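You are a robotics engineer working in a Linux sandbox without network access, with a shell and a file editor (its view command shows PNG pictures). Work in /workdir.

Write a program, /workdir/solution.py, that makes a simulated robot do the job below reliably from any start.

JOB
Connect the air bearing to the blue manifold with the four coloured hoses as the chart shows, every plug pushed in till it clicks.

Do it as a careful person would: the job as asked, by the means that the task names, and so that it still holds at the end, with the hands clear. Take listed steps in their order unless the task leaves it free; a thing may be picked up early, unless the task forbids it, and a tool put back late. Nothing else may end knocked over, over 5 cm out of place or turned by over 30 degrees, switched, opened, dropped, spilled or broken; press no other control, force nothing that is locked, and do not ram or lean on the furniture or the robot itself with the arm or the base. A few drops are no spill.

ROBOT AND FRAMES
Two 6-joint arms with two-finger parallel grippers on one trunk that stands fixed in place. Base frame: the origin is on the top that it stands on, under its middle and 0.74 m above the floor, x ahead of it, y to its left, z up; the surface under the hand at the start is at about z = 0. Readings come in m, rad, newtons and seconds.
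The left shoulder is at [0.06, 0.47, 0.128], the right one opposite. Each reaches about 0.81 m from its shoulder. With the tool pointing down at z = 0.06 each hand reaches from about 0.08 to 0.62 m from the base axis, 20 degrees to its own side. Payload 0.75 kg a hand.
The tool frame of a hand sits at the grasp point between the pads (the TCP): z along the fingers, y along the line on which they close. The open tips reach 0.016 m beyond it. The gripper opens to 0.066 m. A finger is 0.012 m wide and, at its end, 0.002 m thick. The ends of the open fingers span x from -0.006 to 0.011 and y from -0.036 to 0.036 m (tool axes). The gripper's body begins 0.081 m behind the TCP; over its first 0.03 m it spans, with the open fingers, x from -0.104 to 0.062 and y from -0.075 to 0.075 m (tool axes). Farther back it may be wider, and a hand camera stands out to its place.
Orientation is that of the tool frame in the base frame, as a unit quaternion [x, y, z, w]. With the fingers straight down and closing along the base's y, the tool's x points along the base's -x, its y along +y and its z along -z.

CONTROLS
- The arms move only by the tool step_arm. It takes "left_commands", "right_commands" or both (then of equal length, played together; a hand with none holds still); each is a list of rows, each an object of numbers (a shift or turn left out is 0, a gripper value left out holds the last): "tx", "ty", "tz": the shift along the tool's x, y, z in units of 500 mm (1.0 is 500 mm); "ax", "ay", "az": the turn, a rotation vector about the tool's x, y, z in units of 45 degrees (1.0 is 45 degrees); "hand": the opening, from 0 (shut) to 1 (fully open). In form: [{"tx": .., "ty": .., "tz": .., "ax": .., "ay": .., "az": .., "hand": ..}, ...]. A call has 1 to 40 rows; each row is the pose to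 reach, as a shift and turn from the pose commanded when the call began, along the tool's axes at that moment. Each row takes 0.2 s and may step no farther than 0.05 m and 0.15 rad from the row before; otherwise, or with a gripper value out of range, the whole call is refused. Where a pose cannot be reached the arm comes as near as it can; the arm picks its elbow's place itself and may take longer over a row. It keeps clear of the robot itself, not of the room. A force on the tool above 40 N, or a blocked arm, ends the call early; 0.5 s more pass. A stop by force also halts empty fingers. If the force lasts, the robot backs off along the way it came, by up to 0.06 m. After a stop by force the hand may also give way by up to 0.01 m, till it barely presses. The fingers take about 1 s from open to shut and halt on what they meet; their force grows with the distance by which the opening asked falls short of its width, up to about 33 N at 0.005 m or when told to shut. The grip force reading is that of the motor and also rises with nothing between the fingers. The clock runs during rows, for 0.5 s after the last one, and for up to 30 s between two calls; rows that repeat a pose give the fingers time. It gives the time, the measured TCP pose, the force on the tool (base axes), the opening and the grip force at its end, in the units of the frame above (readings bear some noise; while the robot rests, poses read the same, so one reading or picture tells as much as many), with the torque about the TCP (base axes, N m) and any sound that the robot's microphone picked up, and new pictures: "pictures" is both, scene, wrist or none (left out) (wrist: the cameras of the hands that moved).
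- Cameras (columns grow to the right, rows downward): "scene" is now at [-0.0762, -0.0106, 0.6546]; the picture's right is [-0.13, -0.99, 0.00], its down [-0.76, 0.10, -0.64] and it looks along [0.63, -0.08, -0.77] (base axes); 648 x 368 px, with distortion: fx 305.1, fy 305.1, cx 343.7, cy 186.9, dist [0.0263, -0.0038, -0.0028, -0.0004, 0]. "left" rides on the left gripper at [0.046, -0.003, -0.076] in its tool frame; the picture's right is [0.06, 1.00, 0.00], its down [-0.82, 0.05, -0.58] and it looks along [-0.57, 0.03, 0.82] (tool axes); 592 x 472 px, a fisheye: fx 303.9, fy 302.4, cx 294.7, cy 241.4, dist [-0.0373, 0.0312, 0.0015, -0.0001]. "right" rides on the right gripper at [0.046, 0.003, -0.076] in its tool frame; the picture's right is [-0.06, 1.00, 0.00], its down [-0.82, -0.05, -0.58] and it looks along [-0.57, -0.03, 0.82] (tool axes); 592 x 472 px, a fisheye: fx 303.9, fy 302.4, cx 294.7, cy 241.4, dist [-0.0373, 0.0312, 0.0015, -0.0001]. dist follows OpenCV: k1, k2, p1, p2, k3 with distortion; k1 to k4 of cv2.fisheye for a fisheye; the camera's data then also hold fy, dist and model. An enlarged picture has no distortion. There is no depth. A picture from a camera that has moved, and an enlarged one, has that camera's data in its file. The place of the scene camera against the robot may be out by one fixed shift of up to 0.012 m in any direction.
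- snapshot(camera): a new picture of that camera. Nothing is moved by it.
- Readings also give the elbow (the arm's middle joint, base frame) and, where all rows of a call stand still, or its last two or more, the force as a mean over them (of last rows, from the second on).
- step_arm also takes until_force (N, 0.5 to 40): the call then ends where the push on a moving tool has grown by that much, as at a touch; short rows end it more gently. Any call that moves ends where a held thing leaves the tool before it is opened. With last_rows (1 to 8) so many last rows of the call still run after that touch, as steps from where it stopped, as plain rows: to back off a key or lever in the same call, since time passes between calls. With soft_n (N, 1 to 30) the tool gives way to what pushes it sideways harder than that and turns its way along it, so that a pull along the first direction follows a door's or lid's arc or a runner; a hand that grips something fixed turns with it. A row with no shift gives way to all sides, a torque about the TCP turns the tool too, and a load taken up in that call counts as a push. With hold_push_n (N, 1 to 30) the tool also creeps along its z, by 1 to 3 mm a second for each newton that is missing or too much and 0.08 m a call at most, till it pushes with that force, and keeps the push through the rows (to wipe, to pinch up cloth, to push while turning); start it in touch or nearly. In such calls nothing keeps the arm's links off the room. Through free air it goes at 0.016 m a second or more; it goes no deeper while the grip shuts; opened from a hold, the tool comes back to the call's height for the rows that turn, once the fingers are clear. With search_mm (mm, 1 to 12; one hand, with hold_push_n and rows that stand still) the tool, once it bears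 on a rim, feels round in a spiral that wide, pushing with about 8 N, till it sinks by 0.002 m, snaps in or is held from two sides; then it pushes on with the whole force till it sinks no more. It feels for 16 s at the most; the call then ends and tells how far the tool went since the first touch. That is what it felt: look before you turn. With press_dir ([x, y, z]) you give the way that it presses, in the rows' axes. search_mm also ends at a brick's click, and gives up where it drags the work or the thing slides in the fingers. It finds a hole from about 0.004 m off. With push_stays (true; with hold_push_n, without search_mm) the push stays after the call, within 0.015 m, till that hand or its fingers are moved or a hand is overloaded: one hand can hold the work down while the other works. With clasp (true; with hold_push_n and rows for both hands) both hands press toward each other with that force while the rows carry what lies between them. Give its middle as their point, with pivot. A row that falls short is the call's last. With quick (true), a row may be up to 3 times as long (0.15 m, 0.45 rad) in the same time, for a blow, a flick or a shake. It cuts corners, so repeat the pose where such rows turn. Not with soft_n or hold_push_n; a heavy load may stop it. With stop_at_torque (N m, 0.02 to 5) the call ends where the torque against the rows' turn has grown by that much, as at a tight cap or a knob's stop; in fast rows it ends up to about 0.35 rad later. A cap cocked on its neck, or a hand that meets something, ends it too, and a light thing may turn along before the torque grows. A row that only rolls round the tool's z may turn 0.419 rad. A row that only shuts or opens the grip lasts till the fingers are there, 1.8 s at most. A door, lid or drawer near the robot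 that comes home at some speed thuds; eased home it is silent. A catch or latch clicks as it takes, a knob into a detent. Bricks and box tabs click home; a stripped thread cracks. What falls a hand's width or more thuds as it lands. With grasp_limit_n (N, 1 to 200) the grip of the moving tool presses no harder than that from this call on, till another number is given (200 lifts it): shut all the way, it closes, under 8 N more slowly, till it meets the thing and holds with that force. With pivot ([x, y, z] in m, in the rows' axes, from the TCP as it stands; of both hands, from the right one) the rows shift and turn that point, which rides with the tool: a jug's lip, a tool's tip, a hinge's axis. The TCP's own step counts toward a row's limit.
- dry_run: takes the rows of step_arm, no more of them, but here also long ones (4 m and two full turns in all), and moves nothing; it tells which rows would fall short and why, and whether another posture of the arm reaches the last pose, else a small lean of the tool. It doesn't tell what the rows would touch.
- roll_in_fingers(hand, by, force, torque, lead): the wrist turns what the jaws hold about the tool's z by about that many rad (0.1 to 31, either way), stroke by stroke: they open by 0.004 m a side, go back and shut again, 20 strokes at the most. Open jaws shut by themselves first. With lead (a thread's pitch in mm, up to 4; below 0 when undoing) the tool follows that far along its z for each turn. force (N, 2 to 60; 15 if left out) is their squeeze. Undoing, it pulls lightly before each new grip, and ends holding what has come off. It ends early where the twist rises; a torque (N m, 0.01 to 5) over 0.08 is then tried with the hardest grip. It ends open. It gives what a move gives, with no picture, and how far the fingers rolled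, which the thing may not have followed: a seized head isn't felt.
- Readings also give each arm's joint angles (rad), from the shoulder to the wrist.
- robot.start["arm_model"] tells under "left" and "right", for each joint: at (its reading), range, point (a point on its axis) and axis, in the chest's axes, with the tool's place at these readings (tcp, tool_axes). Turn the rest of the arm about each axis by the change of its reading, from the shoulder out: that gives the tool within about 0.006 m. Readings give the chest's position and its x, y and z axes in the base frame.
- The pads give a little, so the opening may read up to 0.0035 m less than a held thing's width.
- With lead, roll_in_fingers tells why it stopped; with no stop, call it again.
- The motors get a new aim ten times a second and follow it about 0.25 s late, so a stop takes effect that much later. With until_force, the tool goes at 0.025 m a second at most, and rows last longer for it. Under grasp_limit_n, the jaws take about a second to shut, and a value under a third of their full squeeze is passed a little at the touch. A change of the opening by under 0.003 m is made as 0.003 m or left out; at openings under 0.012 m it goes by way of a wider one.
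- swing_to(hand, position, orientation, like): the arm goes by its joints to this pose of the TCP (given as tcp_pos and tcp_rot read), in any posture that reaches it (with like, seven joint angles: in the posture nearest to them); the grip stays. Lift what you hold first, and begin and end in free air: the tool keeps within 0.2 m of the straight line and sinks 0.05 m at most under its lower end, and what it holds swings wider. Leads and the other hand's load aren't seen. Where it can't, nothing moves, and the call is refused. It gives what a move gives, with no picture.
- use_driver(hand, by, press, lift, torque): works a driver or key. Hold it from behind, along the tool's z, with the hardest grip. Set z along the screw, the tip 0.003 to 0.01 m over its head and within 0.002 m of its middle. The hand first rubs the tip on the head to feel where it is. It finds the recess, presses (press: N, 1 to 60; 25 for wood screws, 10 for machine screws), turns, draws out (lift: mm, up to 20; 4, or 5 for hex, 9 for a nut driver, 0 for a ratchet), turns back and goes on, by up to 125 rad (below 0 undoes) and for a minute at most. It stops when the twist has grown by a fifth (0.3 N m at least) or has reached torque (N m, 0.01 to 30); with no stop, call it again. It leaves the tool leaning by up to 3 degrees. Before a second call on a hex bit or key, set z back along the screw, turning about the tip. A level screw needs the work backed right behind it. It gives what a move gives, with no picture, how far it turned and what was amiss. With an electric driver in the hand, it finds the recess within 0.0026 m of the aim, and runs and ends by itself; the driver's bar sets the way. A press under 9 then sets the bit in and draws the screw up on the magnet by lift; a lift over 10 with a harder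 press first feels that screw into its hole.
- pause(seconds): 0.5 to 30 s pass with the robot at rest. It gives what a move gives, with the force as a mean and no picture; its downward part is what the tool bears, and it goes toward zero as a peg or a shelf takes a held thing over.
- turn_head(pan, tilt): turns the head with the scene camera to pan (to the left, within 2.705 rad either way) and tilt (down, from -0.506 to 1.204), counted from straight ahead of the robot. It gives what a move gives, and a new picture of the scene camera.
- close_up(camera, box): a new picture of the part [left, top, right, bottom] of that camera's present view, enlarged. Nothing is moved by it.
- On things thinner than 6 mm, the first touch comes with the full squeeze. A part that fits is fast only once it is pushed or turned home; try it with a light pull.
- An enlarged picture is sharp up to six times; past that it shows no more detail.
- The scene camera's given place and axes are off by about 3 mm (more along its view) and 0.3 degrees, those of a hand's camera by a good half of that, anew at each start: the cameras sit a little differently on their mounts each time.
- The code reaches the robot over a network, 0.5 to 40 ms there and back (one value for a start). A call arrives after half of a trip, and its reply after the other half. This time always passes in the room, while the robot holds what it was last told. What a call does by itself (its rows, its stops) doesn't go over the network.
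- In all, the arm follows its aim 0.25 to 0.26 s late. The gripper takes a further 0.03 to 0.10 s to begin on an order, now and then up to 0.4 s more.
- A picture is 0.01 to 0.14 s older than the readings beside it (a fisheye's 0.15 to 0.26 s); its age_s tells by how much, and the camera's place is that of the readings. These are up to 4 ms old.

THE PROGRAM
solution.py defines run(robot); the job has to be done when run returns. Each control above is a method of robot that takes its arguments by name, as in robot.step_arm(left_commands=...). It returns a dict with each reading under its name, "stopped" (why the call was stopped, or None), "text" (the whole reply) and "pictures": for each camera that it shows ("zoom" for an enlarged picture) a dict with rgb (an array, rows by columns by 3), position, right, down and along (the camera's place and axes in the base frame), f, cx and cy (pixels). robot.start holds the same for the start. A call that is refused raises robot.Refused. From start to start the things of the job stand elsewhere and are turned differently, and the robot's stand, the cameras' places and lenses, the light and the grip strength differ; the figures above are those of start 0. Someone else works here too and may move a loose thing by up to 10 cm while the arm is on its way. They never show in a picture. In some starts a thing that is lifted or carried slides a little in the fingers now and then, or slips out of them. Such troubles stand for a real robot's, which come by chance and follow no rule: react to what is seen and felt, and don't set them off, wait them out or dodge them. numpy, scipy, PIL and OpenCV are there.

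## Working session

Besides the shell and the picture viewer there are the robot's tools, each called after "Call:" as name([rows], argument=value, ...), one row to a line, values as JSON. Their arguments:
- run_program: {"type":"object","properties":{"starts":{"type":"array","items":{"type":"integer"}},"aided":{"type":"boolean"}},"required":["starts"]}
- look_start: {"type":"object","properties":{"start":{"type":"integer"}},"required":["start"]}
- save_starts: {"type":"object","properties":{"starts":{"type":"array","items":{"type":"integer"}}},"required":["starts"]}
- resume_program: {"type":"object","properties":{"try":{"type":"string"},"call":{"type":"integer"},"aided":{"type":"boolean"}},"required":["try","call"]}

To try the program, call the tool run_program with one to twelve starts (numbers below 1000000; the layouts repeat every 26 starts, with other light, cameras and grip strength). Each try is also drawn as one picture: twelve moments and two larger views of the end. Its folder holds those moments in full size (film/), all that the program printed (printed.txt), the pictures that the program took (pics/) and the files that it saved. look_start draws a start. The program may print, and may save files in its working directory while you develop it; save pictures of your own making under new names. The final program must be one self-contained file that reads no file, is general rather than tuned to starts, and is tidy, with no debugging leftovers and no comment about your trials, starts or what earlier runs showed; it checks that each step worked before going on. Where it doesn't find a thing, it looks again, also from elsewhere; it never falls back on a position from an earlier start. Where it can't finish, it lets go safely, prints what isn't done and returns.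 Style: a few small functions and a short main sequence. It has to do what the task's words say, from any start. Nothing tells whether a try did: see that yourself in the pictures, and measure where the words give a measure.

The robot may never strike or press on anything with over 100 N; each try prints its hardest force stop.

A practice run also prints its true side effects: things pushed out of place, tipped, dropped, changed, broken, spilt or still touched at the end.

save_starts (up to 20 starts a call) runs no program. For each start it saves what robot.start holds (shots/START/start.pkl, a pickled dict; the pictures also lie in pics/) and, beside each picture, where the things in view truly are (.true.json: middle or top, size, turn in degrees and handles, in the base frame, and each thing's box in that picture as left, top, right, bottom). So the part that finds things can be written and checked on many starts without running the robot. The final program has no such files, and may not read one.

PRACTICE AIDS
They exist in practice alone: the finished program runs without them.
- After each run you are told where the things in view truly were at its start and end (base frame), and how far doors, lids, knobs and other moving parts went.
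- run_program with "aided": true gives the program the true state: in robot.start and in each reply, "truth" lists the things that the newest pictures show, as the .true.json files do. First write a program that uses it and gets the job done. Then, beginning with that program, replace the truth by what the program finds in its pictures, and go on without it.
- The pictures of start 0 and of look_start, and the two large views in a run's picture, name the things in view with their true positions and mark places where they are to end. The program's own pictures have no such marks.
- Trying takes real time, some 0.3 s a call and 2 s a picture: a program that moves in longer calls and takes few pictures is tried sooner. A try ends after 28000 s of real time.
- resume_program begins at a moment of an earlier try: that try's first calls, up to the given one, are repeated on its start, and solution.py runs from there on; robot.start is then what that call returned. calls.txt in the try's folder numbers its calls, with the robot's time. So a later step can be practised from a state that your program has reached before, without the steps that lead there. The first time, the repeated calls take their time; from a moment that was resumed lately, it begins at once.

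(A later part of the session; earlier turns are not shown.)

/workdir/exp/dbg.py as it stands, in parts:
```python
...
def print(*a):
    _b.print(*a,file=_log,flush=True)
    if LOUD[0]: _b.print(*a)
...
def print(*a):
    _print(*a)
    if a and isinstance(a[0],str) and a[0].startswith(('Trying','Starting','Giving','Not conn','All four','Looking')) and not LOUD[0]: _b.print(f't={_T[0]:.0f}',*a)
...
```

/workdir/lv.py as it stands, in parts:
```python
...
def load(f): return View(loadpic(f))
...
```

```bash
cd /workdir && cat src/b_vision.py src/c_spot.py src/d_chart.py src/f_bench.py
```

```text
# ---------------------------------------------------------------- plugs

def silhouette(view, pose, profile, count):
    """Points spread round the outline of a convex turned part, with their normals in the picture."""
    points = np.concatenate([circle(radius, 48) + UP * height for height, radius in profile])
    pixels = view.project(pose(points))
    corners = cv2.convexHull(pixels.astype(np.float32), returnPoints=False)[:, 0]
    corners = np.r_[corners, corners[:1]]
    sides = np.diff(pixels[corners], axis=0) + 1e-9
    length = np.r_[0, np.cumsum(np.linalg.norm(sides, axis=1))]
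    at = (np.arange(count) + 0.5) / count * length[-1]
    normals = unit(sides[np.searchsorted(length, at) - 1, ::-1] * [1, -1])
    return np.column_stack([np.interp(at, length, points[corners, i]) for i in range(3)]), normals


def body_outline(view, pose):
    """The outline of a plug's body without the part that its stem or hose hides."""
    points, normals = silhouette(view, pose, BODY, 120)
    eye = pose.inverse()(view.pose.p)
    behind = (points[:, 2] * eye[2] > 0) & (np.abs(points @ unit(np.cross(UP, eye))) < 0.005)
    return points[~behind], normals[~behind]


def track_plug(view, colour, guess, slack=(0.002, 0.1), hidden=0):
    """The pose of a plug (origin in its body, z towards the tip) from a close guess, and how well it fits."""
    smooth = blur(view.rgb, 0.8)
    even = 20 * np.sqrt(smooth + 5)
    tinted = np.dstack([even, 2 * tint(smooth, colour)])

    def outline(pose):
        yield tinted, *body_outline(view, pose)
        points, normals = silhouette(view, pose, STEM, 70)
        free = (points[:, 2] > STEM[0, 0] + 0.003) & (points[:, 2] < TIP - hidden + 1e-6)
        yield even, points[free], normals[free]

    return fit_outline(view, outline, guess, -0.006 * UP, slack, [0.0013, 0.001, 0.0006, 0.0004, 0.0003])


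def fit_plug(view, colour, guess, slack=(0.01, 0.2), reach=0.004, hidden=0):
    """The same from a rough guess."""
    tinted = tint(blur(view.rgb, 0.8), colour)
    pose, _ = fit_outline(view, lambda pose: [(tinted, *body_outline(view, pose))], guess, np.zeros(3), slack,
                          [reach, reach, 0.002, 0.001])
    return track_plug(view, colour, pose, slack, hidden)


# ---------------------------------------------------------------- sockets

def fit_rings(view, sockets, guess, reaches=(0.003, 0.003, 0.0015, 0.0008, 0.0004)):
    """The transform that lays the sockets' brass rings onto a picture, and how well it fits."""
    brass = tint(blur(view.rgb, 0.8), "yellow")

    def rings(pose):
        for radius, outward in ((RING_OUTER, 1), (RING_INNER, -1)):
            rim = sockets[:, None] + circle(radius, 32)
            pixels = view.project(pose(rim))
            normals = unit((np.roll(pixels, -1, 1) - np.roll(pixels, 1, 1))[..., ::-1] * [1, -1] + 1e-9)
            normals *= np.sign((normals * (pixels - pixels.mean(1, keepdims=True))).sum(-1, keepdims=True))
            yield brass, rim.reshape(-1, 3), outward * normals.reshape(-1, 2)

    return fit_outline(view, rings, guess, sockets[0], (0.01, 0.06), reaches)


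def spot_rings(view, plane, size):
    """Middles of the ring-like brass marks on a plane, the clearest first."""
    step = 0.0007
    flat, points = view.flatten(plane, size, step)
    flat = blur(flat, 0.8)
    brass = np.clip(tint(flat, "yellow") / (flat.mean(2) + 15) - 0.05, 0, 0.3)
    y, x = np.mgrid[-22:23, -22:23] * step
    r, sector = np.hypot(x, y), (np.arctan2(y, x) * 3 / np.pi + 3).astype(int) % 6

    def mean(region):
        return cv2.filter2D(brass, -1, (region / region.sum()).astype(np.float32))

    arcs = np.sort([mean((r > RING_INNER) & (r < RING_OUTER) & (sector == k)) for k in range(6)], axis=0)
    score = arcs[:4].mean(0) - mean(r < 0.004) - mean((r > 0.012) & (r < 0.015))
    peaks = (score > 0.03) & (score >= cv2.dilate(score, np.ones((31, 31), np.uint8)))
    return points[peaks][np.argsort(-score[peaks])]


def match_rings(view, sockets, guess, slack=(0.008, 0.06)):
    """The transform near the guess that puts most sockets on ring-like marks in the picture."""
    eye, best, sigma = view.pose.p, (0, guess), np.repeat(slack, 3)
    rays = unit(spot_rings(view, guess @ Pose(sockets.mean(0)), (0.3, 0.3))[:12] - eye)

    def place(x):
        return guess.turned(turn(x[3:]), eye).shifted(x[:3])

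    def gaps(x):
        return np.cross((place(x)(sockets) - eye)[:, None], rays)

    for ray in rays:
        for socket in guess(sockets):
            if angle(socket - eye, ray) < 10:
                x = np.r_[0, 0, 0, np.cross(unit(socket - eye), ray)]
                for limit in (0.014, 0.008, 0.003):
                    sizes = np.linalg.norm(gaps(x), axis=2)
                    pairs = (sizes < limit) & (sizes == sizes.min(1, keepdims=True))
                    x = least_squares(lambda x: np.r_[gaps(x)[pairs].ravel() / 0.001, x / sigma], x, x_scale=sigma).x
                best = max(best, (pairs.sum() - 0.15 * np.sum((x / sigma) ** 2), place(x)), key=lambda b: b[0])
    return best[1]


def morph(mask, operation, width):
    return cv2.morphologyEx(mask, operation, cv2.getStructuringElement(cv2.MORPH_ELLIPSE, (width, width)))


def hose_mask(flat, colour):
    """The pixels of a hose's colour in a picture of 1 px/mm, without wide things such as the manifold."""
    smooth = blur(flat, 0.8)
    tinted = tint(smooth, colour)
    mask = ((tinted > 0.17 * smooth.max(2) + 3) & (tinted > 0.45 * morph(tinted, cv2.MORPH_DILATE, 7))).astype(np.uint8)
    wide = cv2.morphologyEx(morph(mask, cv2.MORPH_CLOSE, 27), cv2.MORPH_OPEN, np.ones((43, 43), np.uint8))
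    return mask & ~morph(wide, cv2.MORPH_DILATE, 13)


def spot_plugs(view, colour, plane, size):
    """Rough poses of the plugs of one colour near a plane: stubs with a hose at one end, the clearest first."""
    flat, points = view.flatten(plane, size, 0.001)
    mask = hose_mask(flat, colour)
    thick = np.argwhere(morph(mask, cv2.MORPH_ERODE, 9)[::2, ::2]) * 2
    thick = thick[::len(thick) // 1500 + 1]
    offsets = np.mgrid[-42:43:2, -42:43:2].reshape(2, -1).T
    patches = np.pad(mask, 42)[tuple(np.moveaxis(thick[:, None] + offsets + 42, -1, 0))]
    directions = np.array([heading(degrees) for degrees in range(0, 360, 6)])
    u, v = offsets @ directions[:, 1::-1].T, np.abs(offsets @ (directions[:, :2] * [1, -1]).T)
    body, hose, flanks, ahead, collar = (patches @ (region / region.sum(0)) for region in (
        (np.abs(u) < 14) & (v < 8), (u < -22) & (u > -40) & (v < 6), (np.abs(u) < 16) & (v > 11) & (v < 16),
        (u > 17) & (u < 32) & (v < 10), (u < -16) & (u > -22) & (v < 10)))
    scores = body + 0.8 * np.minimum(hose, 0.9 - hose) - 0.6 * flanks - 0.6 * ahead - 0.4 * collar
    plugs = []
    for k in np.argsort(-scores.max(1)):
        middle = points[tuple(thick[k])]
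        if scores[k].max() > 0.95 and all(np.linalg.norm(middle - plug.p) > 0.019 for plug in plugs):
            plugs.append(Pose(middle, axes(plane.R @ directions[scores[k].argmax()], plane.z)))
    return plugs


def find_plug(view, colour, guess, within):
    """The exact pose of the plug nearest to a guess."""
    sight = unit(guess.p - view.pose.p)
    facing = axes(np.cross(guess.z, np.cross(sight, guess.z)), guess.z)
    for deeper in (0, -0.5, 0.5):
        plugs = spot_plugs(view, colour, Pose(guess.p + deeper * within * sight, facing), [2 * within + 0.09] * 2)
        plugs = [plug for plug in plugs if np.linalg.norm(plug.p - guess.p) < 1.1 * within and angle(plug.z, guess.z) < 75]
        plugs.sort(key=lambda plug: np.linalg.norm(plug.p - guess.p))
        for plug in plugs[:2] + [guess] * (within < 0.03 and not deeper):
            fitted, quality = fit_plug(view, colour, plug, slack=(0.015, 0.25))
            if quality > 0.33 and np.linalg.norm(fitted.p - guess.p) < 1.1 * within + 0.015:
                return fitted
    raise Setback(f"the {colour} plug is not where it was expected")


def hose_aside(view, colour, plug):
    """How far to the robot's front of a hanging plug's axis its hose runs 0.125 m farther up."""
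    plane = Pose(plug.p, axes(np.cross(heading(0), plug.z), -plug.z))
    mask, row = hose_mask(view.flatten(plane, (0.25, 0.2), 0.001)[0], colour), 100
    for column in mask.T[150::4]:
        near = [k for k in np.flatnonzero(column) if abs(k - row) < 8]
        row = np.mean(near) if near else row
    return (row - 100) * 0.001


# ---------------------------------------------------------------- chart

def find_bar(view, colour):
    """The left and right ends of the chart's bar of one colour, in pixels."""
    smooth = blur(view.rgb, 0.7)
    mask = morph((tint(smooth, colour) > 0.17 * smooth.max(2) + 3).astype(np.uint8), cv2.MORPH_CLOSE, 9)
    bars = []
    for contour in cv2.findContours(mask, cv2.RETR_EXTERNAL, cv2.CHAIN_APPROX_NONE)[0]:
        corners = cv2.boxPoints(cv2.minAreaRect(contour))
        left, right = corners[np.argsort(corners[:, 0])].reshape(2, 2, 2)
        width, height = np.linalg.norm(right.mean(0) - left.mean(0)), np.linalg.norm(left[0] - left[1])
        if max(3 * height, 60) < width < 7 * height and cv2.contourArea(contour) > 0.6 * width * height:
            bars.append((width, [left.mean(0), right.mean(0)]))
    if not bars:
        raise Setback(f"the chart's {colour} row is not in view")
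    return max(bars, key=lambda bar: bar[0])[1]


def lettering(patch):
    """The dark writing on a light patch, cropped and scaled so that equal words correlate."""
    grey = patch.mean(2)
    light, dark = np.percentile(grey, [85, 1])
    _, labels, boxes, _ = cv2.connectedComponentsWithStats((grey < 0.55 * light + 0.45 * dark).astype(np.uint8))
    letter = (boxes[:, 1] > 0) & (boxes[:, 1] + boxes[:, 3] < len(grey)) & (boxes[:, 3] > 0.25 * len(grey))
    letter &= (boxes[:, 0] > 0) & (boxes[:, 0] + boxes[:, 2] < grey.shape[1])
    ink = letter[labels] & (labels > 0)
    x, y, width, height = cv2.boundingRect(ink.astype(np.uint8))
    if not width:
        return np.zeros(48 * 12)
    word = blur(cv2.resize(grey[y:y + height, x:x + width], (48, 12), interpolation=cv2.INTER_AREA), 0.7)
    return unit(word.ravel() - word.mean())


def read_chart(chart, bars, blocks, sockets):
    """For each hose colour, the outlet and the inlet whose labels match the words in its row of the chart."""
    top, bottom = bars[np.argsort(bars[:, 0, 1])[[0, -1]]]
    columns = []
    for end, (first, last), (offset, width) in ((0, (-0.42, -0.02), (0.023, 0.02)), (1, (0.02, 0.92), (-0.037, 0.05))):
        v, u = np.mgrid[-0.5:0.5:0.02, first:last:0.006][..., None]
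        words = [lettering(sample(chart.rgb, bar[end] + u * (bar[1] - bar[0]) + v * (bottom - top)[end] / 3)) for bar in bars]
        labels = [lettering(blocks.flatten(Pose(socket + offset * heading(90), axes(-UP, heading(-90))), (width, 0.021), 0.0003)[0])
                  for socket in sockets[end]]
        likeness = np.array(words) @ np.array(labels).T
        rows, matches = linear_sum_assignment(-likeness)
        if np.median(likeness[rows, matches]) < 0.5:
            raise Setback("the chart and the labels cannot be read")
        columns.append(matches.tolist())
    return dict(zip(COLOURS, zip(*columns)))


# ---------------------------------------------------------------- the bench

def find_manifold(view):
    """The middle of the long blue block."""
    flat, points = view.flatten(Pose([0.32, 0, SOCKET_Z]), (0.6, 0.8), 0.002)
    blue = cv2.blur((tint(flat, "blue") > 0.2 * flat.max(2) + 3).astype(np.float32), (90, 24))
    if blue.max() < 0.35:
        raise Setback("the manifold is not in view")
    return points[blue > 0.93 * blue.max()].mean(0)


def find_sockets(view, middle):
    """The manifold's and the bearing's row of four sockets, each from far to near."""
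    rings, rows = spot_rings(view, Pose(middle), (0.26, 0.3))[:14], []
    for far in rings:
        for near in rings:
            if abs(far[0] - near[0] - 3 * PITCH) < 0.012 and abs(far[1] - near[1]) < 0.04:
                gaps = np.linalg.norm(np.linspace(far, near, 4)[:, None] - rings, axis=2)
                if (gaps.min(1) < 0.004).sum() >= 3:
                    rows.append(np.linspace(far, near, 4))
    if len(rows) != 2:
        raise Setback("the two rows of sockets are not both in view")
    return np.array(sorted(rows, key=lambda row: -row[0, 1]))


class Bench:
    """Where the sockets and the chart are, and which two sockets each hose is to join."""

    def __init__(self, rig, pan, tilt):
        self.scene = View(rig.call("turn_head", pan=pan, tilt=tilt)["pictures"]["scene"])
        middle = find_manifold(self.scene) - 0.085 * heading(90)
        blocks = rig.zoom(self.scene, middle, np.array([0.105, 0.14, 0]))
        sockets = find_sockets(blocks, middle)
        chart = rig.zoom(self.scene, sockets[:, 0].mean(0) + [0.22, -0.03, 0.07], np.array([0.15, 0.35, 0.1]))
        bars = np.array([find_bar(chart, colour) for colour in COLOURS])
        self.plan = read_chart(chart, bars, blocks, sockets)
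        self.chart = chart.on_level(bars[np.argmax(bars[:, 0, 1])], 0).mean(0)
        eye, scale = self.scene.pose.p * [1, 1, 0] + UP * SOCKET_Z, 3 * PITCH / np.linalg.norm(sockets[:, 0] - sockets[:, 3], axis=1).mean()
        self.sockets = eye + (sockets - eye) * scale
        self.errors = {hand: Pose() for hand in SIDES}  # how far each hand's camera sees the sockets off these places

    def socket(self, colour, hand):
        row = list(SIDES).index(hand)
        return self.sockets[row, self.plan[colour][row]]

    def room(self, points):
        """How far points lie from the blocks, the chart and the arms' bases, seen from above."""
        manifold, inlets = self.sockets.mean(1)[:, :2]
        boxes = [(manifold + [0.012, 0.013], [0.099, 0.03]), (inlets - [0, 0.024], [0.087, 0.039]),
                 (inlets - [0, 0.108], [0.04, 0.045]), (self.chart[:2] + [0.2, 0], [0.27, 0.21])]
        boxes += [(mirrored(hand, *SHOULDER)[:2], [0.1, 0.1]) for hand in SIDES]
        return np.min([np.linalg.norm(np.maximum(np.abs(points[..., :2] - middle) - half, 0), axis=-1) for middle, half in boxes], axis=0)


def survey(rig):
    for pan, tilt in ((0, 0.95), (0.15, 0.85), (-0.15, 1.05), (0, 0.75)):
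        try:
            return Bench(rig, pan, tilt)
        except Setback as setback:
            print(f"Looking again: {setback}.")
    raise Setback("the sockets or the chart were not found")


def loose_plugs(view, bench, colours, plane):
    """The plugs of these hoses that lie on a patch of the table, as (free room round it, colour, pose)."""
    flat, points = view.flatten(plane, PATCH, 0.001)
    masks = {colour: hose_mask(flat, colour) & (bench.room(points) > 0.01) for colour in colours}
    for colour in colours:
        others = points[sum(masks.values()) > masks[colour]]
        for plug in spot_plugs(view, colour, plane, PATCH):
            if bench.room(plug.p) > 0.005:
                yield np.linalg.norm(others - plug.p, axis=1).min(initial=min(bench.room(plug.p), 0.05)), colour, plug


def choose_plug(rig, bench, tries):
    """A lying plug of the hose that has been tried least; the hands' cameras look if the head's sees none."""
    planes = {hand: Pose([0.29, 0.27 * side - 0.03, 0.008]) for hand, side in SIDES.items()}
    found = [entry for plane in planes.values()
             for entry in loose_plugs(rig.zoom(bench.scene, plane.p, np.r_[PATCH, 0] / 2), bench, tries, plane)]
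    if not found:
        rig.swing({hand: Pose(mirrored(hand, 0.25, 0.25, 0.3), tool(-30 * side, -15)) for hand, side in SIDES.items()})
        found = [entry for hand, plane in planes.items() for entry in loose_plugs(rig.look(hand), bench, tries, plane)]
        park(rig)
    if not found:
        raise Setback("no loose plug is in view")
    colour = min((colour for _, colour, _ in found), key=lambda colour: (tries[colour] // 2, COLOURS.index(colour)))
    plugs = [plug for _, its_colour, plug in sorted(found, key=lambda entry: -entry[0]) if its_colour == colour]
    tries[colour] += 1
    return colour, plugs[(tries[colour] - 1) % len(plugs)]
```

```bash
cd /workdir && cat plog.py; cat exp/fake.py exp/e40.py; ls runs | tail -30; grep -l "regrip" runs/035*/log.txt
```

```text
import sys,re,glob,os
def folder(a): return a if a.startswith('runs/') else 'runs/'+a
def nums(s): return [float(x) for x in re.findall(r'-?\d+\.?\d*(?:e-?\d+)?',s)]
def show(d,only=None):
    L=open(folder(d)+'/log.txt').read().split('\n'); out=[]; cur=None; col=None; t=''; P=0
    for l in L:
        m=re.match(r't=(\S+)',l)
        if m: t=m[1]; continue
        if l.startswith('====='): col=l.split()[1]; cur=None; out.append(f'\n{l} t={t}') if not only or col in only else 0; continue
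        if only and col not in only: continue
        w=l.split()
        if w[:1]==['pic']: P=w[1]; continue
        if w[:1]==['locate']: out.append(f' LOC{w[1][0]}{nums(l)}'.replace('.0','').replace(', ',',')); continue
        if not w or w[0] in ('fit_plug','grip','choose_plug','hose_aside','survey','find_plug'): continue
        if w[0]=='look':
            n=nums(l)
            if cur!=w[1]: out.append(f'\n {w[1][0]} t={t} E({n[7]:.0f},{n[8]:.0f},{n[9]:.0f}):'); cur=w[1]
            out.append(f' ({n[0]:.0f},{n[1]:.0f},{n[2]:.0f}|{n[3]:.0f},{n[4]:.0f}|{n[5]*10:.0f},{n[6]*10:.0f})'); continue
        if w[0]=='press': n=nums(l); out.append(f' F{n[4]:.0f}'); continue
        if w[0]=='held_plug':
            n=nums(l); 
            if cur!='h': out.append('\n held:'); cur='h'
            out.append(f' {w[1][0]}[L{n[6]:.0f} a{n[7]:.0f} r{n[4]*57:.0f} z{n[2]:.0f}{"" if w[-1]=="True" else " NO"}]'); continue
        if 'snap' in l and 'stopped' not in l: out.append(' SNAP'); continue
        cur=None; out.append(f'\nt={t} p{P} '+re.sub(r'\s+',' ',l)[:170])
    print(''.join(out))
if __name__=="__main__": show(sys.argv[1],sys.argv[2:])
def fake_bench(rig, x, y):
    b=Bench.__new__(Bench); b.sockets=np.array([[[x-PITCH*i,yy,SOCKET_Z] for i in range(4)] for yy in (y,y-0.12)])
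    b.plan={'red': (2, 0), 'yellow': (1, 3), 'blue': (0, 1), 'green': (3, 2)}; b.chart=np.array([x+0.16,y-0.06,0]); b.errors={h:Pose() for h in SIDES}; b.scene=rig.look('scene'); return b
def run(robot):
    global well_held
    rig=Rig(robot); t=robot.start['time_s']
    bench=fake_bench(rig,0.336 if t>380 else 0.3343,0.039); colour='green' if t>380 else 'blue'
    well_held=lambda p: True
    print('=====',colour)
    ends=set_in(rig,bench,colour)
    print('Not conn?',[e.seat() for e in ends])
    put_down(rig,bench); park(rig)
032_start24
032_start34
032_start44
032_start5
032_start9
033_start34
034_start12
035_start26
035_start27
035_start28
035_start29
035_start30
035_start32
035_start35
035_start38
035_start43
035_start50
035_start60
035_start70
039_start26
040_start1006
040_start1010
040_start1014
040_start1022
040_start1036
040_start1051
040_start1054
040_start26
040_start27
040_start44
runs/035_start28/log.txt
runs/035_start29/log.txt
runs/035_start32/log.txt
runs/035_start35/log.txt
runs/035_start38/log.txt
runs/035_start43/log.txt
runs/035_start60/log.txt
```

```bash
cd /workdir && for s in 28 29 35 43 60; do echo "#### $s"; python3 plog.py 035_start$s | grep -B3 -A3 regrip | cut -c1-520; done
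```

```text
#### 28
 r t=87.8 E(3,3,-4): (-4,-3,10|0,-1|7,5) (-0,2,6|-0,-2|7,5) (4,2,9|2,0|7,3) (-2,0,1|-2,-2|8,7) (-2,-2,-0|-2,-2|8,7) (0,-1,2|-2,-3|8,7) (0,-1,-1|-2,-3|7,7) (1,1,-2|-2,-1|8,8) F3 (0,2,-4|-0,-5|6,7) F5 (-0,1,-3|0,-3|6,6) F8 (-0,-1,-4|-0,-3|6,6) F8 (-0,-2,-5|2,0|7,5) F10 (-0,-1,-6|1,1|7,6) F10 (0,-1,-8|1,1|6,5)
 l t=102.8 E(-2,-0,2): (-0,-0,-10|0,-2|8,4) F9 (-0,-0,-10|1,-1|8,5) F9 (-0,-1,-11|0,-2|8,4) F11 (-0,-0,-11|0,0|8,3) F15 (-0,-0,-12|0,1|8,4) F18 (-0,-1,-12|0,0|8,3) SNAP F15 (-0,1,-16|0,2|7,3) F6 F-1 LOCl[12,-0,9] (0,1,-16|0,2|7,2)
 r t=117.7 E(6,3,-5): (-0,1,-9|-4,-2|7,6)
t=117.7 p61  regrip right
 r t=117.7 E(6,3,-5): (-0,2,-9|-4,-2|7,6) F0 (0,2,-9|-0,-1|7,5) F0 (0,1,-9|0,-1|6,5) F1 (0,1,-8|1,-1|7,6) F4 (-0,-0,-8|0,-2|5,6) F0 (0,1,-8|1,0|6,4) (0,1,-9|1,-4|7,7)
t=129.2 p68  regrip right
 r t=129.2 E(6,3,-5): (0,1,-9|2,-4|7,6) F3 (0,1,-3|1,-2|5,8) F4 (7,-3,0|1,-2|6,5) F6 (6,-2,-0|0,0|6,5) F11 (7,-2,-0|0,0|7,6) F13 (7,-2,-0|0,-0|6,6) F15 (7,-2,-0|0,0|6,5) F18 (7,-2,-1|0,0|6,6) F22 (7,-2,-1|1,1|6,5) F24 (7,-2,-1|1,0|6,5) F29 (7,-1,-1|1,1|5,5) F25 (7,-1,-1|0,0|7,6) F31 (7,-1,-1|0,0|6,5) F31 (7,-1,-1|0,-0|6,5) F29 F6 F-3 (9,-2,4|-3,-4|6,8) (-6,-2,12|-0,-0|7,8) (-1,2,6|-1,1|6,7) (2,1,5|0,1|6,8) (4,0,4|0,0|6,8) (2,-2,1|-0,-1|7,7) (-2,0,-0|0,-2|7,6) (-2,1,-0|-1,-1|7,6) (-2,-0,-0|-1,-1|7,7) (0,-1,2|-1,-1|7
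===== yellow t=192.6
 held: r[L96 a-2 r-0 z8 NO] l[L46 a9 r-6 z6] r[L96 a-2 r0 z8 NO] l[L46 a9 r-6 z5] l[L46 a9 r-5 z5] r[L49 a7 r3 z6] LOCl[12,-2,10] LOCr[14,4,15]
#### 29
 r t=224.7 E(2,4,-5): (-6,-2,13|-0,-0|6,8) (1,-0,6|0,-0|6,6) (2,2,5|0,0|7,7) (2,4,5|0,1|7,7) (-2,-1,0|-0,-2|6,6) (-2,-1,-1|-0,-1|6,7) (-2,-2,-1|-0,-2|6,6) (1,-3,1|-0,-3|6,7) (2,2,4|-0,-1|7,7) (1,3,5|-0,-1|7,7) (0,2,3|0,-0|6,6) (-1,-0,1|0,-1|7,7) (0,0,1|0,-1|6,7) (0,0,1|0,-0|7,7) (0,0,-2|0,-0|6,6) (-0,-1,-3|1,-2|7,7) F6 (-0,-1,-4|1,-1|7,5) F10 (-0,-1,-5|-0,-0|7,6) F8 (-0,-1,-8|0,1|6,5) F8 (-0,-1,-9|-0,1|7,4)
 l t=244.9 E(1,-2,-1): (-0,-1,-10|1,-1|5,5) F6 (-0,-0,-10|0,-0|7,5) F9 (-0,-0,-11|1,0|5,4) F14 (-0,-1,-11|0,-0|6,3) F14 (-0,-1,-12|0,0|5,4) F20 (-0,-1,-12|1,2|7,4) SNAP F18 LOCl[8,4,1] (-0,1,-16|0,3|6,1) F6 F-2 (-0,2,-16|0,5|6,3)
 r t=259.4 E(2,3,-5): (0,-1,-9|2,-5|6,7)
t=259.4 p144  regrip right
 r t=259.4 E(2,3,-6): (0,-1,-9|2,-5|7,6) (0,-1,-9|2,-5|7,6) (-0,1,-9|-1,-2|6,6)
t=263.9 p147  regrip right
 r t=263.9 E(2,3,-5): (-0,1,-9|-1,-2|5,7) F1 (-0,1,-9|0,-2|6,5) F2 (-0,1,-9|1,-1|6,6) F3 (-0,1,-9|1,-1|6,6) F8 (-0,1,-9|0,-0|6,6) F10 (-0,1,-9|0,-1|7,6) F14 (-0,0,-9|0,-2|6,6) F13 (-0,0,-11|0,-2|6,5) F17 (-0,-1,-11|0,-1|7,6) F19 (-0,-0,-12|0,1|7,4) SNAP F16 LOCr[17,6,4] (-0,-1,-16|1,-0|6,2) F1 LOCr[16,6,5] (0,-2,-16|1,-2|5,2)
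===== blue t=285.8
 held: l[L89 a2 r-1 z7 NO] l[L93 a2 r-0 z6 NO] r[L45 a5 r-5 z4 NO] r[L44 a6 r-5 z4 NO] l[L45 a10 r3 z8] r[L44 a5 r-5 z4 NO] l[L45 a10 r3 z7] l[L45 a10 r3 z7] r[L44 a8 r-5 z6] LOCl[11,3,0] LOCr[12,9,8]
#### 35
 r t=230.9 E(-1,-3,3): (-2,-5,11|0,-1|6,8) (-1,-1,5|0,-0|6,7) (0,2,4|0,1|6,7) (1,3,5|0,1|5,8) (1,-0,2|0,-1|6,7) (-0,-2,-1|0,-2|5,7) (-0,-2,-2|-0,-2|5,7) (-0,-0,-2|-0,-1|6,8) (-0,0,-2|0,-0|5,7) (0,1,-2|0,-1|6,7) F6 (0,2,-2|1,-3|6,7) (-0,-0,-3|1,-4|6,7) F2 (-0,-2,-2|1,-2|7,7) F4 (0,-1,-2|0,1|6,7) F5 (-0,-2,-3|0,-1|6,7) F7 (-0,-2,-4|0,-1|6,6) F9 (-0,-2,-5|0,1|7,7) F8 (-0,-1,-8|0,1|7,5) F6 (-0,-1,-9|-0,2|6,6)
 l t=250.3 E(-0,-1,-6): (-0,0,-10|1,0|6,5) F12 (-0,0,-10|1,1|6,4) F14 (-0,0,-12|0,3|6,3) F16 (-0,-1,-12|1,-1|6,4) F20 (0,-1,-12|1,-2|7,4) SNAP F17 LOCl[-10,-3,0] (0,1,-16|0,3|7,2) F6 F-1 (-0,2,-16|-0,6|6,3)
 r t=263.6 E(-2,-3,3): (0,0,-9|2,-0|5,7)
t=263.6 p139  regrip right
 r t=263.6 E(-2,-3,3): (0,1,-9|2,-1|6,7) (0,1,-9|2,-1|6,8) (0,2,-9|4,0|5,6)
t=268.8 p142  regrip right
 r t=268.8 E(-1,-3,3): (0,2,-9|4,-0|6,6) F1 (0,2,-7|2,1|5,7) F3 (0,2,-7|0,-0|6,8) F7 (0,2,-8|-0,-1|6,8) F9 (-0,2,-8|-1,-1|5,7) F10 (0,2,-10|0,0|6,7) F10 (0,2,-10|-0,-0|6,6) F18 (0,2,-10|-0,-1|6,6) F20 (0,1,-10|-1,-2|6,7) F17 (0,1,-10|0,-3|6,6) F19 (0,-0,-12|1,-1|5,5) SNAP F16 LOCr[-16,3,-8] (0,-1,-15|1,1|7,2) F0 LOCr[-15,2,-8] (0,-2,-15|0,-2|5,1)
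===== blue t=292.1
 held: l[L86 a1 r-1 z10 NO] l[L90 a1 r-1 z10 NO] r[L47 a6 r3 z6] r[L84 a8 r3 z1 NO] l[L46 a8 r7 z6] r[L47 a5 r2 z4 NO] l[L46 a9 r6 z5] l[L46 a9 r6 z5] r[L46 a8 r5 z6] LOCl[-10,2,-4] LOCr[-8,1,-8]
#### 43
 l t=229.9 E(0,-3,-2): (-1,1,15|-1,-0|6,7) (3,1,10|0,-0|7,6) (2,-3,6|0,-0|6,6) (-1,0,1|-0,1|7,5) (-1,0,-0|-0,1|7,6) (-0,-0,-3|-0,-0|7,6) F7 (0,-1,-3|-1,-1|7,7) F5 (-0,-1,-4|-0,1|8,6) F7 (-0,-0,-6|0,1|7,5) F7 (-0,-0,-7|0,0|7,6) F7 (-0,0,-9|0,2|6,6)
 r t=245.0 E(-1,-2,2): (-3,-3,10|-1,-0|7,8) (1,1,4|-0,-0|7,7) (3,4,6|1,0|6,7) (-0,1,3|-0,-0|7,6) (-0,1,1|0,-0|7,7) (-0,1,-1|0,0|7,6) (0,-0,-3|-0,-0|7,7) F5 (0,-1,-4|-0,-0|6,7) F8 (0,-1,-5|0,0|6,7) F6 (0,-0,-9|0,0|7,6)
 l t=258.6 E(0,-2,-2): (-0,-0,-10|-1,1|6,6)
t=258.6 p131  regrip left
 l t=258.6 E(0,-2,-2): (-0,-0,-10|-1,1|6,6) (-0,-0,-10|-1,2|6,6) (-0,0,-9|1,2|5,6)
t=262.7 p134  regrip left
 l t=262.7 E(0,-3,-1): (-0,0,-9|1,2|6,6) F-0 (-0,1,-8|-0,2|6,6) F1 (0,0,-8|-0,-1|6,5) F1 (-0,0,-9|-0,-0|5,5) F6 (-0,1,-9|-0,3|6,6) F6 (0,2,-9|0,3|6,4) F8 (-0,2,-10|0,2|6,4) F12 (-0,-0,-10|0,-2|7,6) F15 (-0,-1,-10|-1,-3|7,6) SNAP F9 (-0,-0,-14|0,-0|7,3) F0 LOCl[-4,-5,-1] (0,2,-16|0,2|5,0)
 r t=276.6 E(-1,-2,3): (0,0,-9|-0,1|7,6) F6 (0,0,-9|-0,2|6,5) F12 (0,0,-11|0,0|7,5) F14 (0,-0,-12|-0,-1|7,4) SNAP F15 (0,0,-16|0,-2|7,3) F3 LOCr[-5,-4,-3] (-0,-1,-16|-0,-2|6,2)
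===== blue t=288.7
#### 60
 l t=332.3 E(1,-1,-4): (-1,4,15|-0,-1|6,7) (-0,-0,7|-1,0|7,7) (3,-1,6|0,0|7,7) (2,-2,5|0,-0|7,6) (0,-2,4|0,-0|7,6) (-2,1,0|0,0|7,5) (-2,1,0|-0,1|8,5) (-2,2,-0|-0,-0|7,6) (0,0,2|-0,0|7,6) (0,-0,0|-1,0|7,5) (0,-2,-2|-1,-2|7,4) F4 (0,-1,-3|-1,-1|8,6) F6 (0,-2,-5|-0,0|7,4) F8 (0,-1,-5|-1,3|7,5) F7 (-0,-1,-6|-0,2|7,5) F6 (0,-1,-9|1,1|7,6)
 r t=353.3 E(-3,1,3): (-2,-10,9|0,-5|7,5) (6,3,9|1,-0|8,6) (1,-1,4|0,-3|7,7) (-0,0,2|-0,1|7,5) (0,0,-1|0,1|7,6) (0,-0,-2|0,1|7,4) F13 (0,0,-2|-0,1|7,4) F6 (-0,-2,-5|-0,0|7,4) F7 (-0,-1,-8|0,0|8,3)
 l t=362.2 E(1,-1,-4): (0,-1,-10|1,-1|6,6) F7 (0,-1,-10|1,-2|7,6) F11 (0,-1,-11|-0,-1|7,4) F12 (0,-1,-12|-0,-2|6,4) F18 (0,-2,-12|0,-2|7,5) F22 (0,-1,-12|-0,-1|7,4) F25 (0,-1,-12|-1,-0|6,4) F27 (0,-1,-12|-1,1|7,5) F26 (-0,-2,-12|-1,-0|6,4) F28 (0,-1,-12|-0,0|6,4) F28 (0,-2,-12|-1,-2|6,4) F28 (0,-1,-11|0,-3|7,3) F25 (0,-1,-11|0,-2|6,3) F31 (0,1,-11|0,2|6,3) F29 F10 F-1 (-0,2,-10|-1,4|5,4) (0,-0,-10|1,-2|6,4)
t=386.0 p209  regrip left
 l t=386.0 E(2,-2,-3): (0,-0,-10|1,-2|7,4) F0 (-0,-1,-10|0,-1|7,5) F1 (-0,-1,-9|-1,-1|7,5) F6 (-0,-1,-10|0,-2|7,4) F7 (-0,-1,-10|0,-2|7,4) F9 (-0,-2,-11|-1,-2|7,3) F12 (-0,-3,-12|-2,-2|7,2) F16 LOCl[5,-8,-4] (0,0,-10|1,2|6,2) F21 (0,-0,-11|-0,1|7,5) F24 (-0,-1,-11|-1,1|7,4) SNAP F21 LOCl[3,-9,-4] (0,1,-16|1,2|7,2) F-0 (0,0,-16|1,1|7,4) LOCr[1,-6,-6]
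 r t=406.7 E(-2,0,3): (0,1,-8|2,4|7,1)
t=406.7 p225  regrip right
 r t=406.7 E(-2,0,3): (0,1,-8|2,2|6,5) F0 (0,1,-7|1,1|6,5) F2 (0,1,-7|1,1|6,7) F3 (0,1,-9|0,1|6,6) F4 (0,1,-10|0,0|7,5) F12 (0,1,-11|0,1|6,6) F12 (0,1,-11|0,1|7,5) F18 (0,1,-12|0,1|6,4) SNAP F12 (0,0,-16|0,-1|5,2) F-0 (0,-1,-16|-0,-2|6,3)
===== green t=425.4
 held: r[L94 a1 r0 z8 NO] l[L49 a11 r4 z6] r[L95 a1 r0 z8 NO] l[L49 a10 r3 z4] l[L49 a10 r2 z4] r[L45 a7 r-1 z6] LOCl[1,-9,-2] LOCr[2,-10,-8]
```

```bash
cd /workdir && for s in 28 29 35 43 60; do echo "#### $s"; grep -n -B9 -A4 "regrip" runs/035_start$s/log.txt | grep -v "pic \|fit_plug" | cut -c1-175 | head -40; done
```

```text
#### 28
243-    locate left [12. -0.  9.]
244-    look left off [  0.1   1.1 -15.8] tilt [0.2 1.6] q [0.68 0.17] E [-2.2 -0.1  2.1] lean 44 p [6.2 1.8 4.6]
245-    grip right 0.0215 0.0
246-t=116.2 r [ 0.446 -0.15   0.07 ] err [ -5.4  -1.2 -14.4] 2.0° F [0.2, 0.5, -5.7] op 0.0212 q [ 1.16  0.86 -1.83]
247-t=117.7 r [ 0.452 -0.151  0.079] err [-0.  -1.6 -5.3] 1.0° F [-1.1, 0.9, -8.6] op 0.0215 q [ 1.15  0.86 -1.82]
248-    grip right 0.0151 31.5
251-    look right off [-0.2  1.3 -9.3] tilt [-3.5 -2.4] q [0.66 0.65] E [ 5.6  2.6 -4.8] lean 48 p [-2.9  0.3 11.5]
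252:    regrip right
254-    look right off [-0.2  1.5 -9.3] tilt [-3.5 -2.4] q [0.69 0.65] E [ 5.5  2.6 -4.8] lean 48 p [-3.   0.3 11.7]
255-t=120.1 r [ 0.45  -0.151  0.079] err [3.2 1.1 3.9] 0.7° F [11.1, 4.4, 0.0] op 0.0148 q [ 1.24  0.84 -1.95]
256-    press right step 4 lead 4 F [11.1  4.4  0. ]
--
274-    look right off [ 0.1  0.7 -8.3] tilt [0.7 0.2] q [0.62 0.43] E [ 5.5  2.3 -5. ] lean 49 p [-2.7  0.3 11.3]
275-    grip right 0.0206 0.1
276-t=128.0 r [ 0.451 -0.148  0.078] err [-0.6 -2.3 -7.3] 0.9° F [0.1, -0.1, -7.0] op 0.0206 q [ 1.15  0.83 -1.83]
277-t=129.2 r [ 0.451 -0.146  0.083] err [-0.4 -0.7 -1.7] 0.4° F [1.1, 0.6, -7.2] op 0.0209 q [ 1.14  0.83 -1.83]
278-    grip right 0.0148 31.0
281-    look right off [ 0.2  1.  -8.6] tilt [ 1.3 -4.1] q [0.69 0.68] E [ 5.4  2.7 -4.8] lean 49 p [ 2.3  0.7 10.4]
282:    regrip right
284-    look right off [ 0.3  1.2 -8.6] tilt [ 1.7 -3.9] q [0.66 0.61] E [ 5.5  2.7 -4.8] lean 49 p [ 2.3  0.8 10.5]
285-t=131.5 r [ 0.449 -0.147  0.089] err [ 1.   2.2 10.7] 1.6° F [-2.3, -2.7, 2.8] op 0.0148 q [ 1.2   0.86 -1.88]
286-    press right step 4 lead 10 F [-2.3 -2.7  2.8]
#### 29
569-    look left off [ -0.2   1.9 -16.1] tilt [0.2 4.8] q [0.58 0.27] E [ 0.2 -2.2 -0.7] lean 48 p [6.5 1.5 5.9]
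570-    grip right 0.0207 0.7
571-t=258.1 r [ 0.263 -0.041  0.061] err [ -3.2  -1.8 -10.3] 1.5° F [1.4, 1.7, -3.3] op 0.0207 q [ 1.38  0.37 -1.71]
572-t=259.4 r [ 0.265 -0.041  0.065] err [-1.3 -1.6 -6. ] 1.2° F [1.2, 0.1, -7.9] op 0.0207 q [ 1.34  0.36 -1.7 ]
573-    grip right 0.0147 32.7
576-    look right off [ 0.2 -0.7 -9.1] tilt [ 1.7 -4.8] q [0.61 0.66] E [ 2.1  3.2 -5.4] lean 49 p [-3.7  0.8  8.7]
577:    regrip right
579-    look right off [ 0.2 -0.7 -9.2] tilt [ 1.6 -5.4] q [0.66 0.55] E [ 2.1  3.2 -5.5] lean 49 p [-3.7  0.8  8.9]
581-    look right off [ 0.1 -0.8 -9. ] tilt [ 1.5 -4.8] q [0.66 0.59] E [ 2.1  3.2 -5.5] lean 49 p [-3.6  0.8  8.6]
582-    grip right 0.0207 0.0
583-t=263.0 r [ 0.266 -0.034  0.072] err [ 1.7 -0.4  1. ] 0.7° F [-0.4, -0.8, -5.6] op 0.0207 q [ 1.    0.37 -1.34]
584-t=263.9 r [ 0.265 -0.034  0.073] err [-0.1  0.3  2. ] 0.3° F [-2.3, -2.2, -5.0] op 0.0207 q [ 0.98  0.39 -1.32]
585-    grip right 0.0147 33.5
588-    look right off [-0.2  0.6 -9.1] tilt [-1.4 -2.1] q [0.64 0.58] E [ 2.4  3.1 -5.2] lean 42 p [ 5.3  0.8 10.2]
589:    regrip right
591-    look right off [-0.1  0.6 -9.2] tilt [-1.3 -2.3] q [0.53 0.67] E [ 2.4  3.2 -5.2] lean 42 p [ 5.3  0.8 10.2]
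592-t=266.3 r [ 0.264 -0.034  0.073] err [1.7 3.  4.2] 0.6° F [4.0, 4.3, 1.1] op 0.0144 q [ 1.13  0.37 -1.48]
593-    press right step 4 lead 4 F [4.  4.3 1.1]
#### 35
570-    look left off [ -0.4   2.5 -16.1] tilt [-0.5  6.3] q [0.56 0.28] E [-1.2 -1.2 -6.5] lean 52 p [7.  0.5 7.1]
571-    grip right 0.0205 0.1
572-t=262.2 r [ 0.248 -0.042  0.05 ] err [ 1.5 -5.2 -9.1] 1.3° F [1.9, -0.5, -1.7] op 0.0205 q [ 1.26  0.38 -1.74]
573-t=263.6 r [ 0.246 -0.04   0.052] err [ 0.2 -3.2 -6.4] 0.8° F [1.5, 3.2, -6.8] op 0.0208 q [ 1.26  0.38 -1.75]
574-    grip right 0.0144 33.2
577-    look right off [ 0.2  0.1 -8.7] tilt [ 2.4 -0.4] q [0.51 0.71] E [-1.8 -2.8  3.3] lean 46 p [-4.4  0.8  7.6]
578:    regrip right
580-    look right off [ 0.2  1.  -9. ] tilt [ 2.5 -0.6] q [0.56 0.67] E [-1.5 -2.9  3.1] lean 46 p [-4.9  0.8  8.6]
582-    look right off [ 0.2  0.9 -9.1] tilt [ 2.4 -1.1] q [0.61 0.76] E [-1.6 -2.9  3.1] lean 46 p [-5.   0.8  8.8]
583-    grip right 0.0205 0.5
584-t=267.8 r [ 0.247 -0.035  0.059] err [ 0.4 -1.4 -1.6] 0.4° F [1.6, -0.6, -6.2] op 0.0205 q [ 1.09  0.38 -1.58]
585-t=268.8 r [ 0.247 -0.032  0.061] err [0.2 1.4 1.2] 0.4° F [3.5, 2.9, -3.8] op 0.0208 q [ 1.12  0.38 -1.59]
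586-    grip right 0.0147 32.6
589-    look right off [ 0.4  1.6 -9.1] tilt [3.9 0.3] q [0.54 0.61] E [-1.5 -2.9  3.2] lean 44 p [6.3 1.  8.3]
590:    regrip right
592-    look right off [ 0.5  1.6 -9. ] tilt [ 4. -0.] q [0.55 0.58] E [-1.4 -2.8  3.3] lean 44 p [6.3 1.  8.2]
593-t=271.2 r [ 0.25  -0.033  0.063] err [-2.2  0.1  5.1] 0.7° F [-4.9, -8.3, 0.7] op 0.0147 q [ 1.12  0.43 -1.59]
594-    press right step 4 lead 5 F [-4.9 -8.3  0.7]
#### 43
554-    press right step 3 lead 3 F [0.9 3.9 6.5]
556-    look right off [ 0.1 -0.4 -8.8] tilt [0.2 0.5] q [0.7  0.64] E [-0.7 -2.2  2.5] lean 45 p [2.8 1.6 6.9]
557-    grip left 0.0206 0.0
558-t=257.2 l [0.287 0.042 0.055] err [-1.   6.2 -9.9] 1.6° F [-3.6, 6.4, 2.1] op 0.0206 q [ 1.04  0.52 -1.53]
559-t=258.6 l [0.287 0.038 0.058] err [-1.1  2.5 -7.4] 0.9° F [0.0, 2.4, -2.5] op 0.0206 q [ 1.04  0.51 -1.52]
560-    grip left 0.0146 33.2
562-    look left off [ -0.1  -0.4 -10.2] tilt [-1.2  0.9] q [0.58 0.58] E [ 0.2 -2.5 -1.6] lean 43 p [-2.6 -0.6  6.4]
563:    regrip left
565-    look left off [ -0.2  -0.4 -10.1] tilt [-1.4  1.3] q [0.56 0.61] E [ 0.1 -2.5 -1.6] lean 43 p [-2.8 -0.6  6.4]
567-    look left off [ -0.1  -0.1 -10.1] tilt [-1.2  1.8] q [0.57 0.55] E [-0.1 -2.4 -1.6] lean 44 p [-2.8 -0.6  6.4]
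568-    grip left 0.0206 0.2
569-t=261.8 l [0.287 0.033 0.062] err [-1.7 -0.7 -3.3] 0.4° F [1.9, -2.4, -4.9] op 0.0206 q [ 1.06  0.51 -1.55]
570-t=262.7 l [0.287 0.033 0.064] err [-1.6 -0.9 -1.7] 0.4° F [3.9, -4.7, -4.6] op 0.0206 q [ 1.06  0.51 -1.54]
571-    grip left 0.0148 32.8
573-    look left off [-0.1  0.1 -9.2] tilt [0.9 1.8] q [0.48 0.58] E [ 0.6 -2.6 -1.5] lean 46 p [ 3.6 -0.8  6.9]
574:    regrip left
576-    look left off [-0.   0.4 -9. ] tilt [1.1 2.5] q [0.62 0.59] E [ 0.4 -2.6 -1.4] lean 46 p [ 3.5 -0.9  6.8]
577-t=265.0 l [0.289 0.035 0.065] err [-0.  -1.7  5. ] 0.4° F [1.8, -5.2, -0.1] op 0.0146 q [ 1.16  0.52 -1.65]
578-    press left step 4 lead 5 F [ 1.8 -5.2 -0.1]
#### 60
847-    look left off [-0.2  1.9 -9.7] tilt [-1.  4.] q [0.5  0.39] E [ 3.3 -0.6 -4.6] lean 45 p [ 6.  -1.1  1.7]
848-    grip left 0.0213 0.1
849-t=384.9 l [0.325 0.029 0.055] err [-1.8 -1.7 -7.5] 1.2° F [5.9, -7.5, -2.1] op 0.0213 q [ 0.78  0.66 -1.31]
850-t=386.0 l [0.325 0.032 0.059] err [-1.4  1.4 -4. ] 0.6° F [10.2, -10.4, -3.5] op 0.0213 q [ 0.78  0.65 -1.31]
851-    grip left 0.0146 33.5
854-    look left off [ 0.1 -0.2 -9.5] tilt [ 1.2 -1.9] q [0.6  0.39] E [ 2.8 -1.1 -3.8] lean 38 p [ 1.5 -1.6  6.5]
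855:    regrip left
857-    look left off [ 0.1 -0.5 -9.7] tilt [ 0.8 -1.9] q [0.72 0.45] E [ 2.4 -1.5 -3.2] lean 38 p [ 1.6 -1.6  6.3]
858-t=388.4 l [0.327 0.033 0.06 ] err [-0.6  1.5  5.2] 0.8° F [-3.7, 3.5, 0.3] op 0.0146 q [ 0.75  0.66 -1.29]
859-    press left step 4 lead 5 F [-3.7  3.5  0.3]
--
907-    grip right 0.0207 0.0
908-t=405.1 r [ 0.28  -0.092  0.049] err [  0.9  -6.4 -12.4] 1.9° F [3.3, -0.5, -5.2] op 0.021 q [ 1.14  0.56 -1.7 ]
909-t=406.7 r [ 0.28  -0.088  0.058] err [ 0.6 -2.4 -3.6] 0.8° F [3.9, -0.6, -7.8] op 0.021 q [ 1.12  0.56 -1.68]
910-    grip right 0.0143 33.3
913-    locate right [ 1. -6. -6.]
915-    look right off [ 0.1  1.3 -8.2] tilt [1.8 3.6] q [0.69 0.06] E [-2.2  0.2  3. ] lean 40 p [3. 1. 7.]
916:    regrip right
918-    look right off [ 0.2  1.  -8.3] tilt [1.8 1.8] q [0.64 0.52] E [-1.5  0.3  2.9] lean 41 p [2.7 0.9 7.3]
919-t=409.6 r [ 0.283 -0.089  0.061] err [-0.7 -0.6  5.6] 1.0° F [-4.1, -7.6, 0.2] op 0.0143 q [ 1.07  0.56 -1.64]
920-    press right step 4 lead 6 F [-4.1 -7.6  0.2]
```

```bash
cd /workdir && ls runs/035_start28 && cat shots/1000/pics/000_scene.true.json | python3 -c "
import json,sys
d=json.load(sys.stdin)
for t in (d if isinstance(d,list) else d.get('things',d)): print(t)
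" | cut -c1-260 | head -30; cat th.py; cat st.py
```

```text
calls.txt
film
film.png
log.txt
pics
printed.txt
solution.py
{'name': 'blue test hose', 'centre': [0.331, 0.223, 0.004], 'corners': [[0.379, 0.166, 0.008], [0.345, 0.267, 0.003], [0.293, 0.262, 0.003], [0.317, 0.149, 0.008]], 'top_z': 0.008, 'box': [202, 149, 249, 185]}
{'name': 'blue hose plug', 'centre': [0.323, 0.127, 0.008], 'size': [0.016, 0.016, 0.051], 'yaw': -178.0, 'tilt': 90, 'foot_top_z': [0.0, 0.016], 'box': [248, 158, 266, 168]}
{'name': 'blue hose plug', 'centre': [0.385, 0.143, 0.008], 'size': [0.016, 0.016, 0.051], 'yaw': -166.0, 'tilt': 90, 'foot_top_z': [0.0, 0.016], 'box': [240, 142, 257, 151]}
{'name': 'yellow test hose', 'centre': [0.15, -0.289, 0.004], 'corners': [[0.19, -0.319, 0.003], [0.142, -0.214, 0.008], [0.087, -0.248, 0.008], [0.152, -0.343, 0.003]], 'top_z': 0.008, 'box': [392, 165, 434, 203]}
{'name': 'yellow hose plug', 'centre': [0.075, -0.228, 0.008], 'size': [0.016, 0.016, 0.051], 'yaw': -152.0, 'tilt': 90, 'foot_top_z': [0.0, 0.016], 'box': [399, 203, 412, 218]}
{'name': 'yellow hose plug', 'centre': [0.129, -0.194, 0.008], 'size': [0.016, 0.016, 0.051], 'yaw': 36.0, 'tilt': 90, 'foot_top_z': [0.0, 0.016], 'box': [380, 188, 393, 202]}
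{'name': 'red test hose', 'centre': [0.234, 0.224, 0.004], 'corners': [[0.278, 0.244, 0.003], [0.237, 0.277, 0.003], [0.172, 0.183, 0.008], [0.226, 0.15, 0.008]], 'top_z': 0.008, 'box': [203, 185, 252, 217]}
{'name': 'red hose plug', 'centre': [0.16, 0.163, 0.008], 'size': [0.016, 0.016, 0.051], 'yaw': -31.0, 'tilt': 90, 'foot_top_z': [0.0, 0.016], 'box': [241, 214, 261, 223]}
{'name': 'red hose plug', 'centre': [0.214, 0.13, 0.008], 'size': [0.016, 0.016, 0.051], 'yaw': 147.0, 'tilt': 90, 'foot_top_z': [0.0, 0.016], 'box': [251, 193, 271, 200]}
{'name': 'green test hose', 'centre': [0.302, -0.401, 0.004], 'corners': [[0.361, -0.355, 0.008], [0.304, -0.326, 0.008], [0.264, -0.435, 0.003], [0.297, -0.457, 0.003]], 'top_z': 0.008, 'box': [408, 115, 451, 139]}
{'name': 'green hose plug', 'centre': [0.315, -0.305, 0.008], 'size': [0.016, 0.016, 0.051], 'yaw': 149.0, 'tilt': 90, 'foot_top_z': [0.0, 0.016], 'box': [392, 128, 409, 135]}
{'name': 'green hose plug', 'centre': [0.372, -0.334, 0.008], 'size': [0.016, 0.016, 0.051], 'yaw': 146.0, 'tilt': 90, 'foot_top_z': [0.0, 0.016], 'box': [394, 112, 411, 119]}
{'name': 'hose chart', 'centre': [0.544, -0.062, 0.133], 'size': [0.42, 0.193, 0.265], 'yaw': -95.0, 'tilt': 0, 'foot_top_z': [0.0, 0.265], 'box': [198, -11, 375, 126]}
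import sys,re,glob
from plog import nums
for d in sorted(glob.glob(f'runs/{sys.argv[1]}_start*')):
    L=open(d+'/log.txt').read().split('\n'); seq=[]; col=''
    for i,l in enumerate(L):
        w=l.split()
        if l.startswith('====='): col=w[1]; seq=[]
        if w[:1]==['pic']: P=w[1]
        if w[:1]==['held_plug']: seq=[]; n=nums(l); lean=n[6]
        if w[:1]==['find_plug']:
            n=nums(l)
            if n[2]>0.08: seq.append((P,n))
        if w[:1]==['grip'] and seq:
            n=seq[0][1]
            print(d[9:],col,w[1][0],'p'+seq[0][0],f'L{lean:.0f} dx {(n[0]-.25)*1000:.0f} y {n[1]*1000:.0f} z {n[2]*1000:.0f} ax {n[3]:.2f} {n[4]:.2f} n{len(seq)} ymoves',[int(s[1][7]) for s in seq[2:]],'op',w[2]); seq=[]
        if l.startswith('Trying') and 'expected' in l: print(d[9:],col,'p'+P,f'L{lean:.0f} NOTFOUND',len(seq)); seq=[]
import sys,glob,numpy as np
from plog import nums
rows=[]
for d in sorted(glob.glob(f'runs/{sys.argv[1]}_start*')):
    L=open(d+'/log.txt').read().split('\n'); snap=False; F=[]; last=None
    for l in L:
        w=l.split()
        if l.startswith('====='): col=w[1]
        if w[:1]==['press']: F.append(nums(l)[4])
        if 'snap' in l: snap=True
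        if w[:1]==['look']:
            n=nums(l); lean=np.radians(n[10]); along=n[11]*np.sin(lean)+n[13]*np.cos(lean)
            if snap:
                rows.append((along,f'{d[9:]} {col} {w[1][0]} along {along:.1f} lean {n[10]:.0f} p {n[11:14]} depth {last[2]}->{n[2]} Fmax {max(F):.0f} n {len(F)}')); snap=False; F=[]
            last=n
for a,b in sorted(rows): print(b)
```

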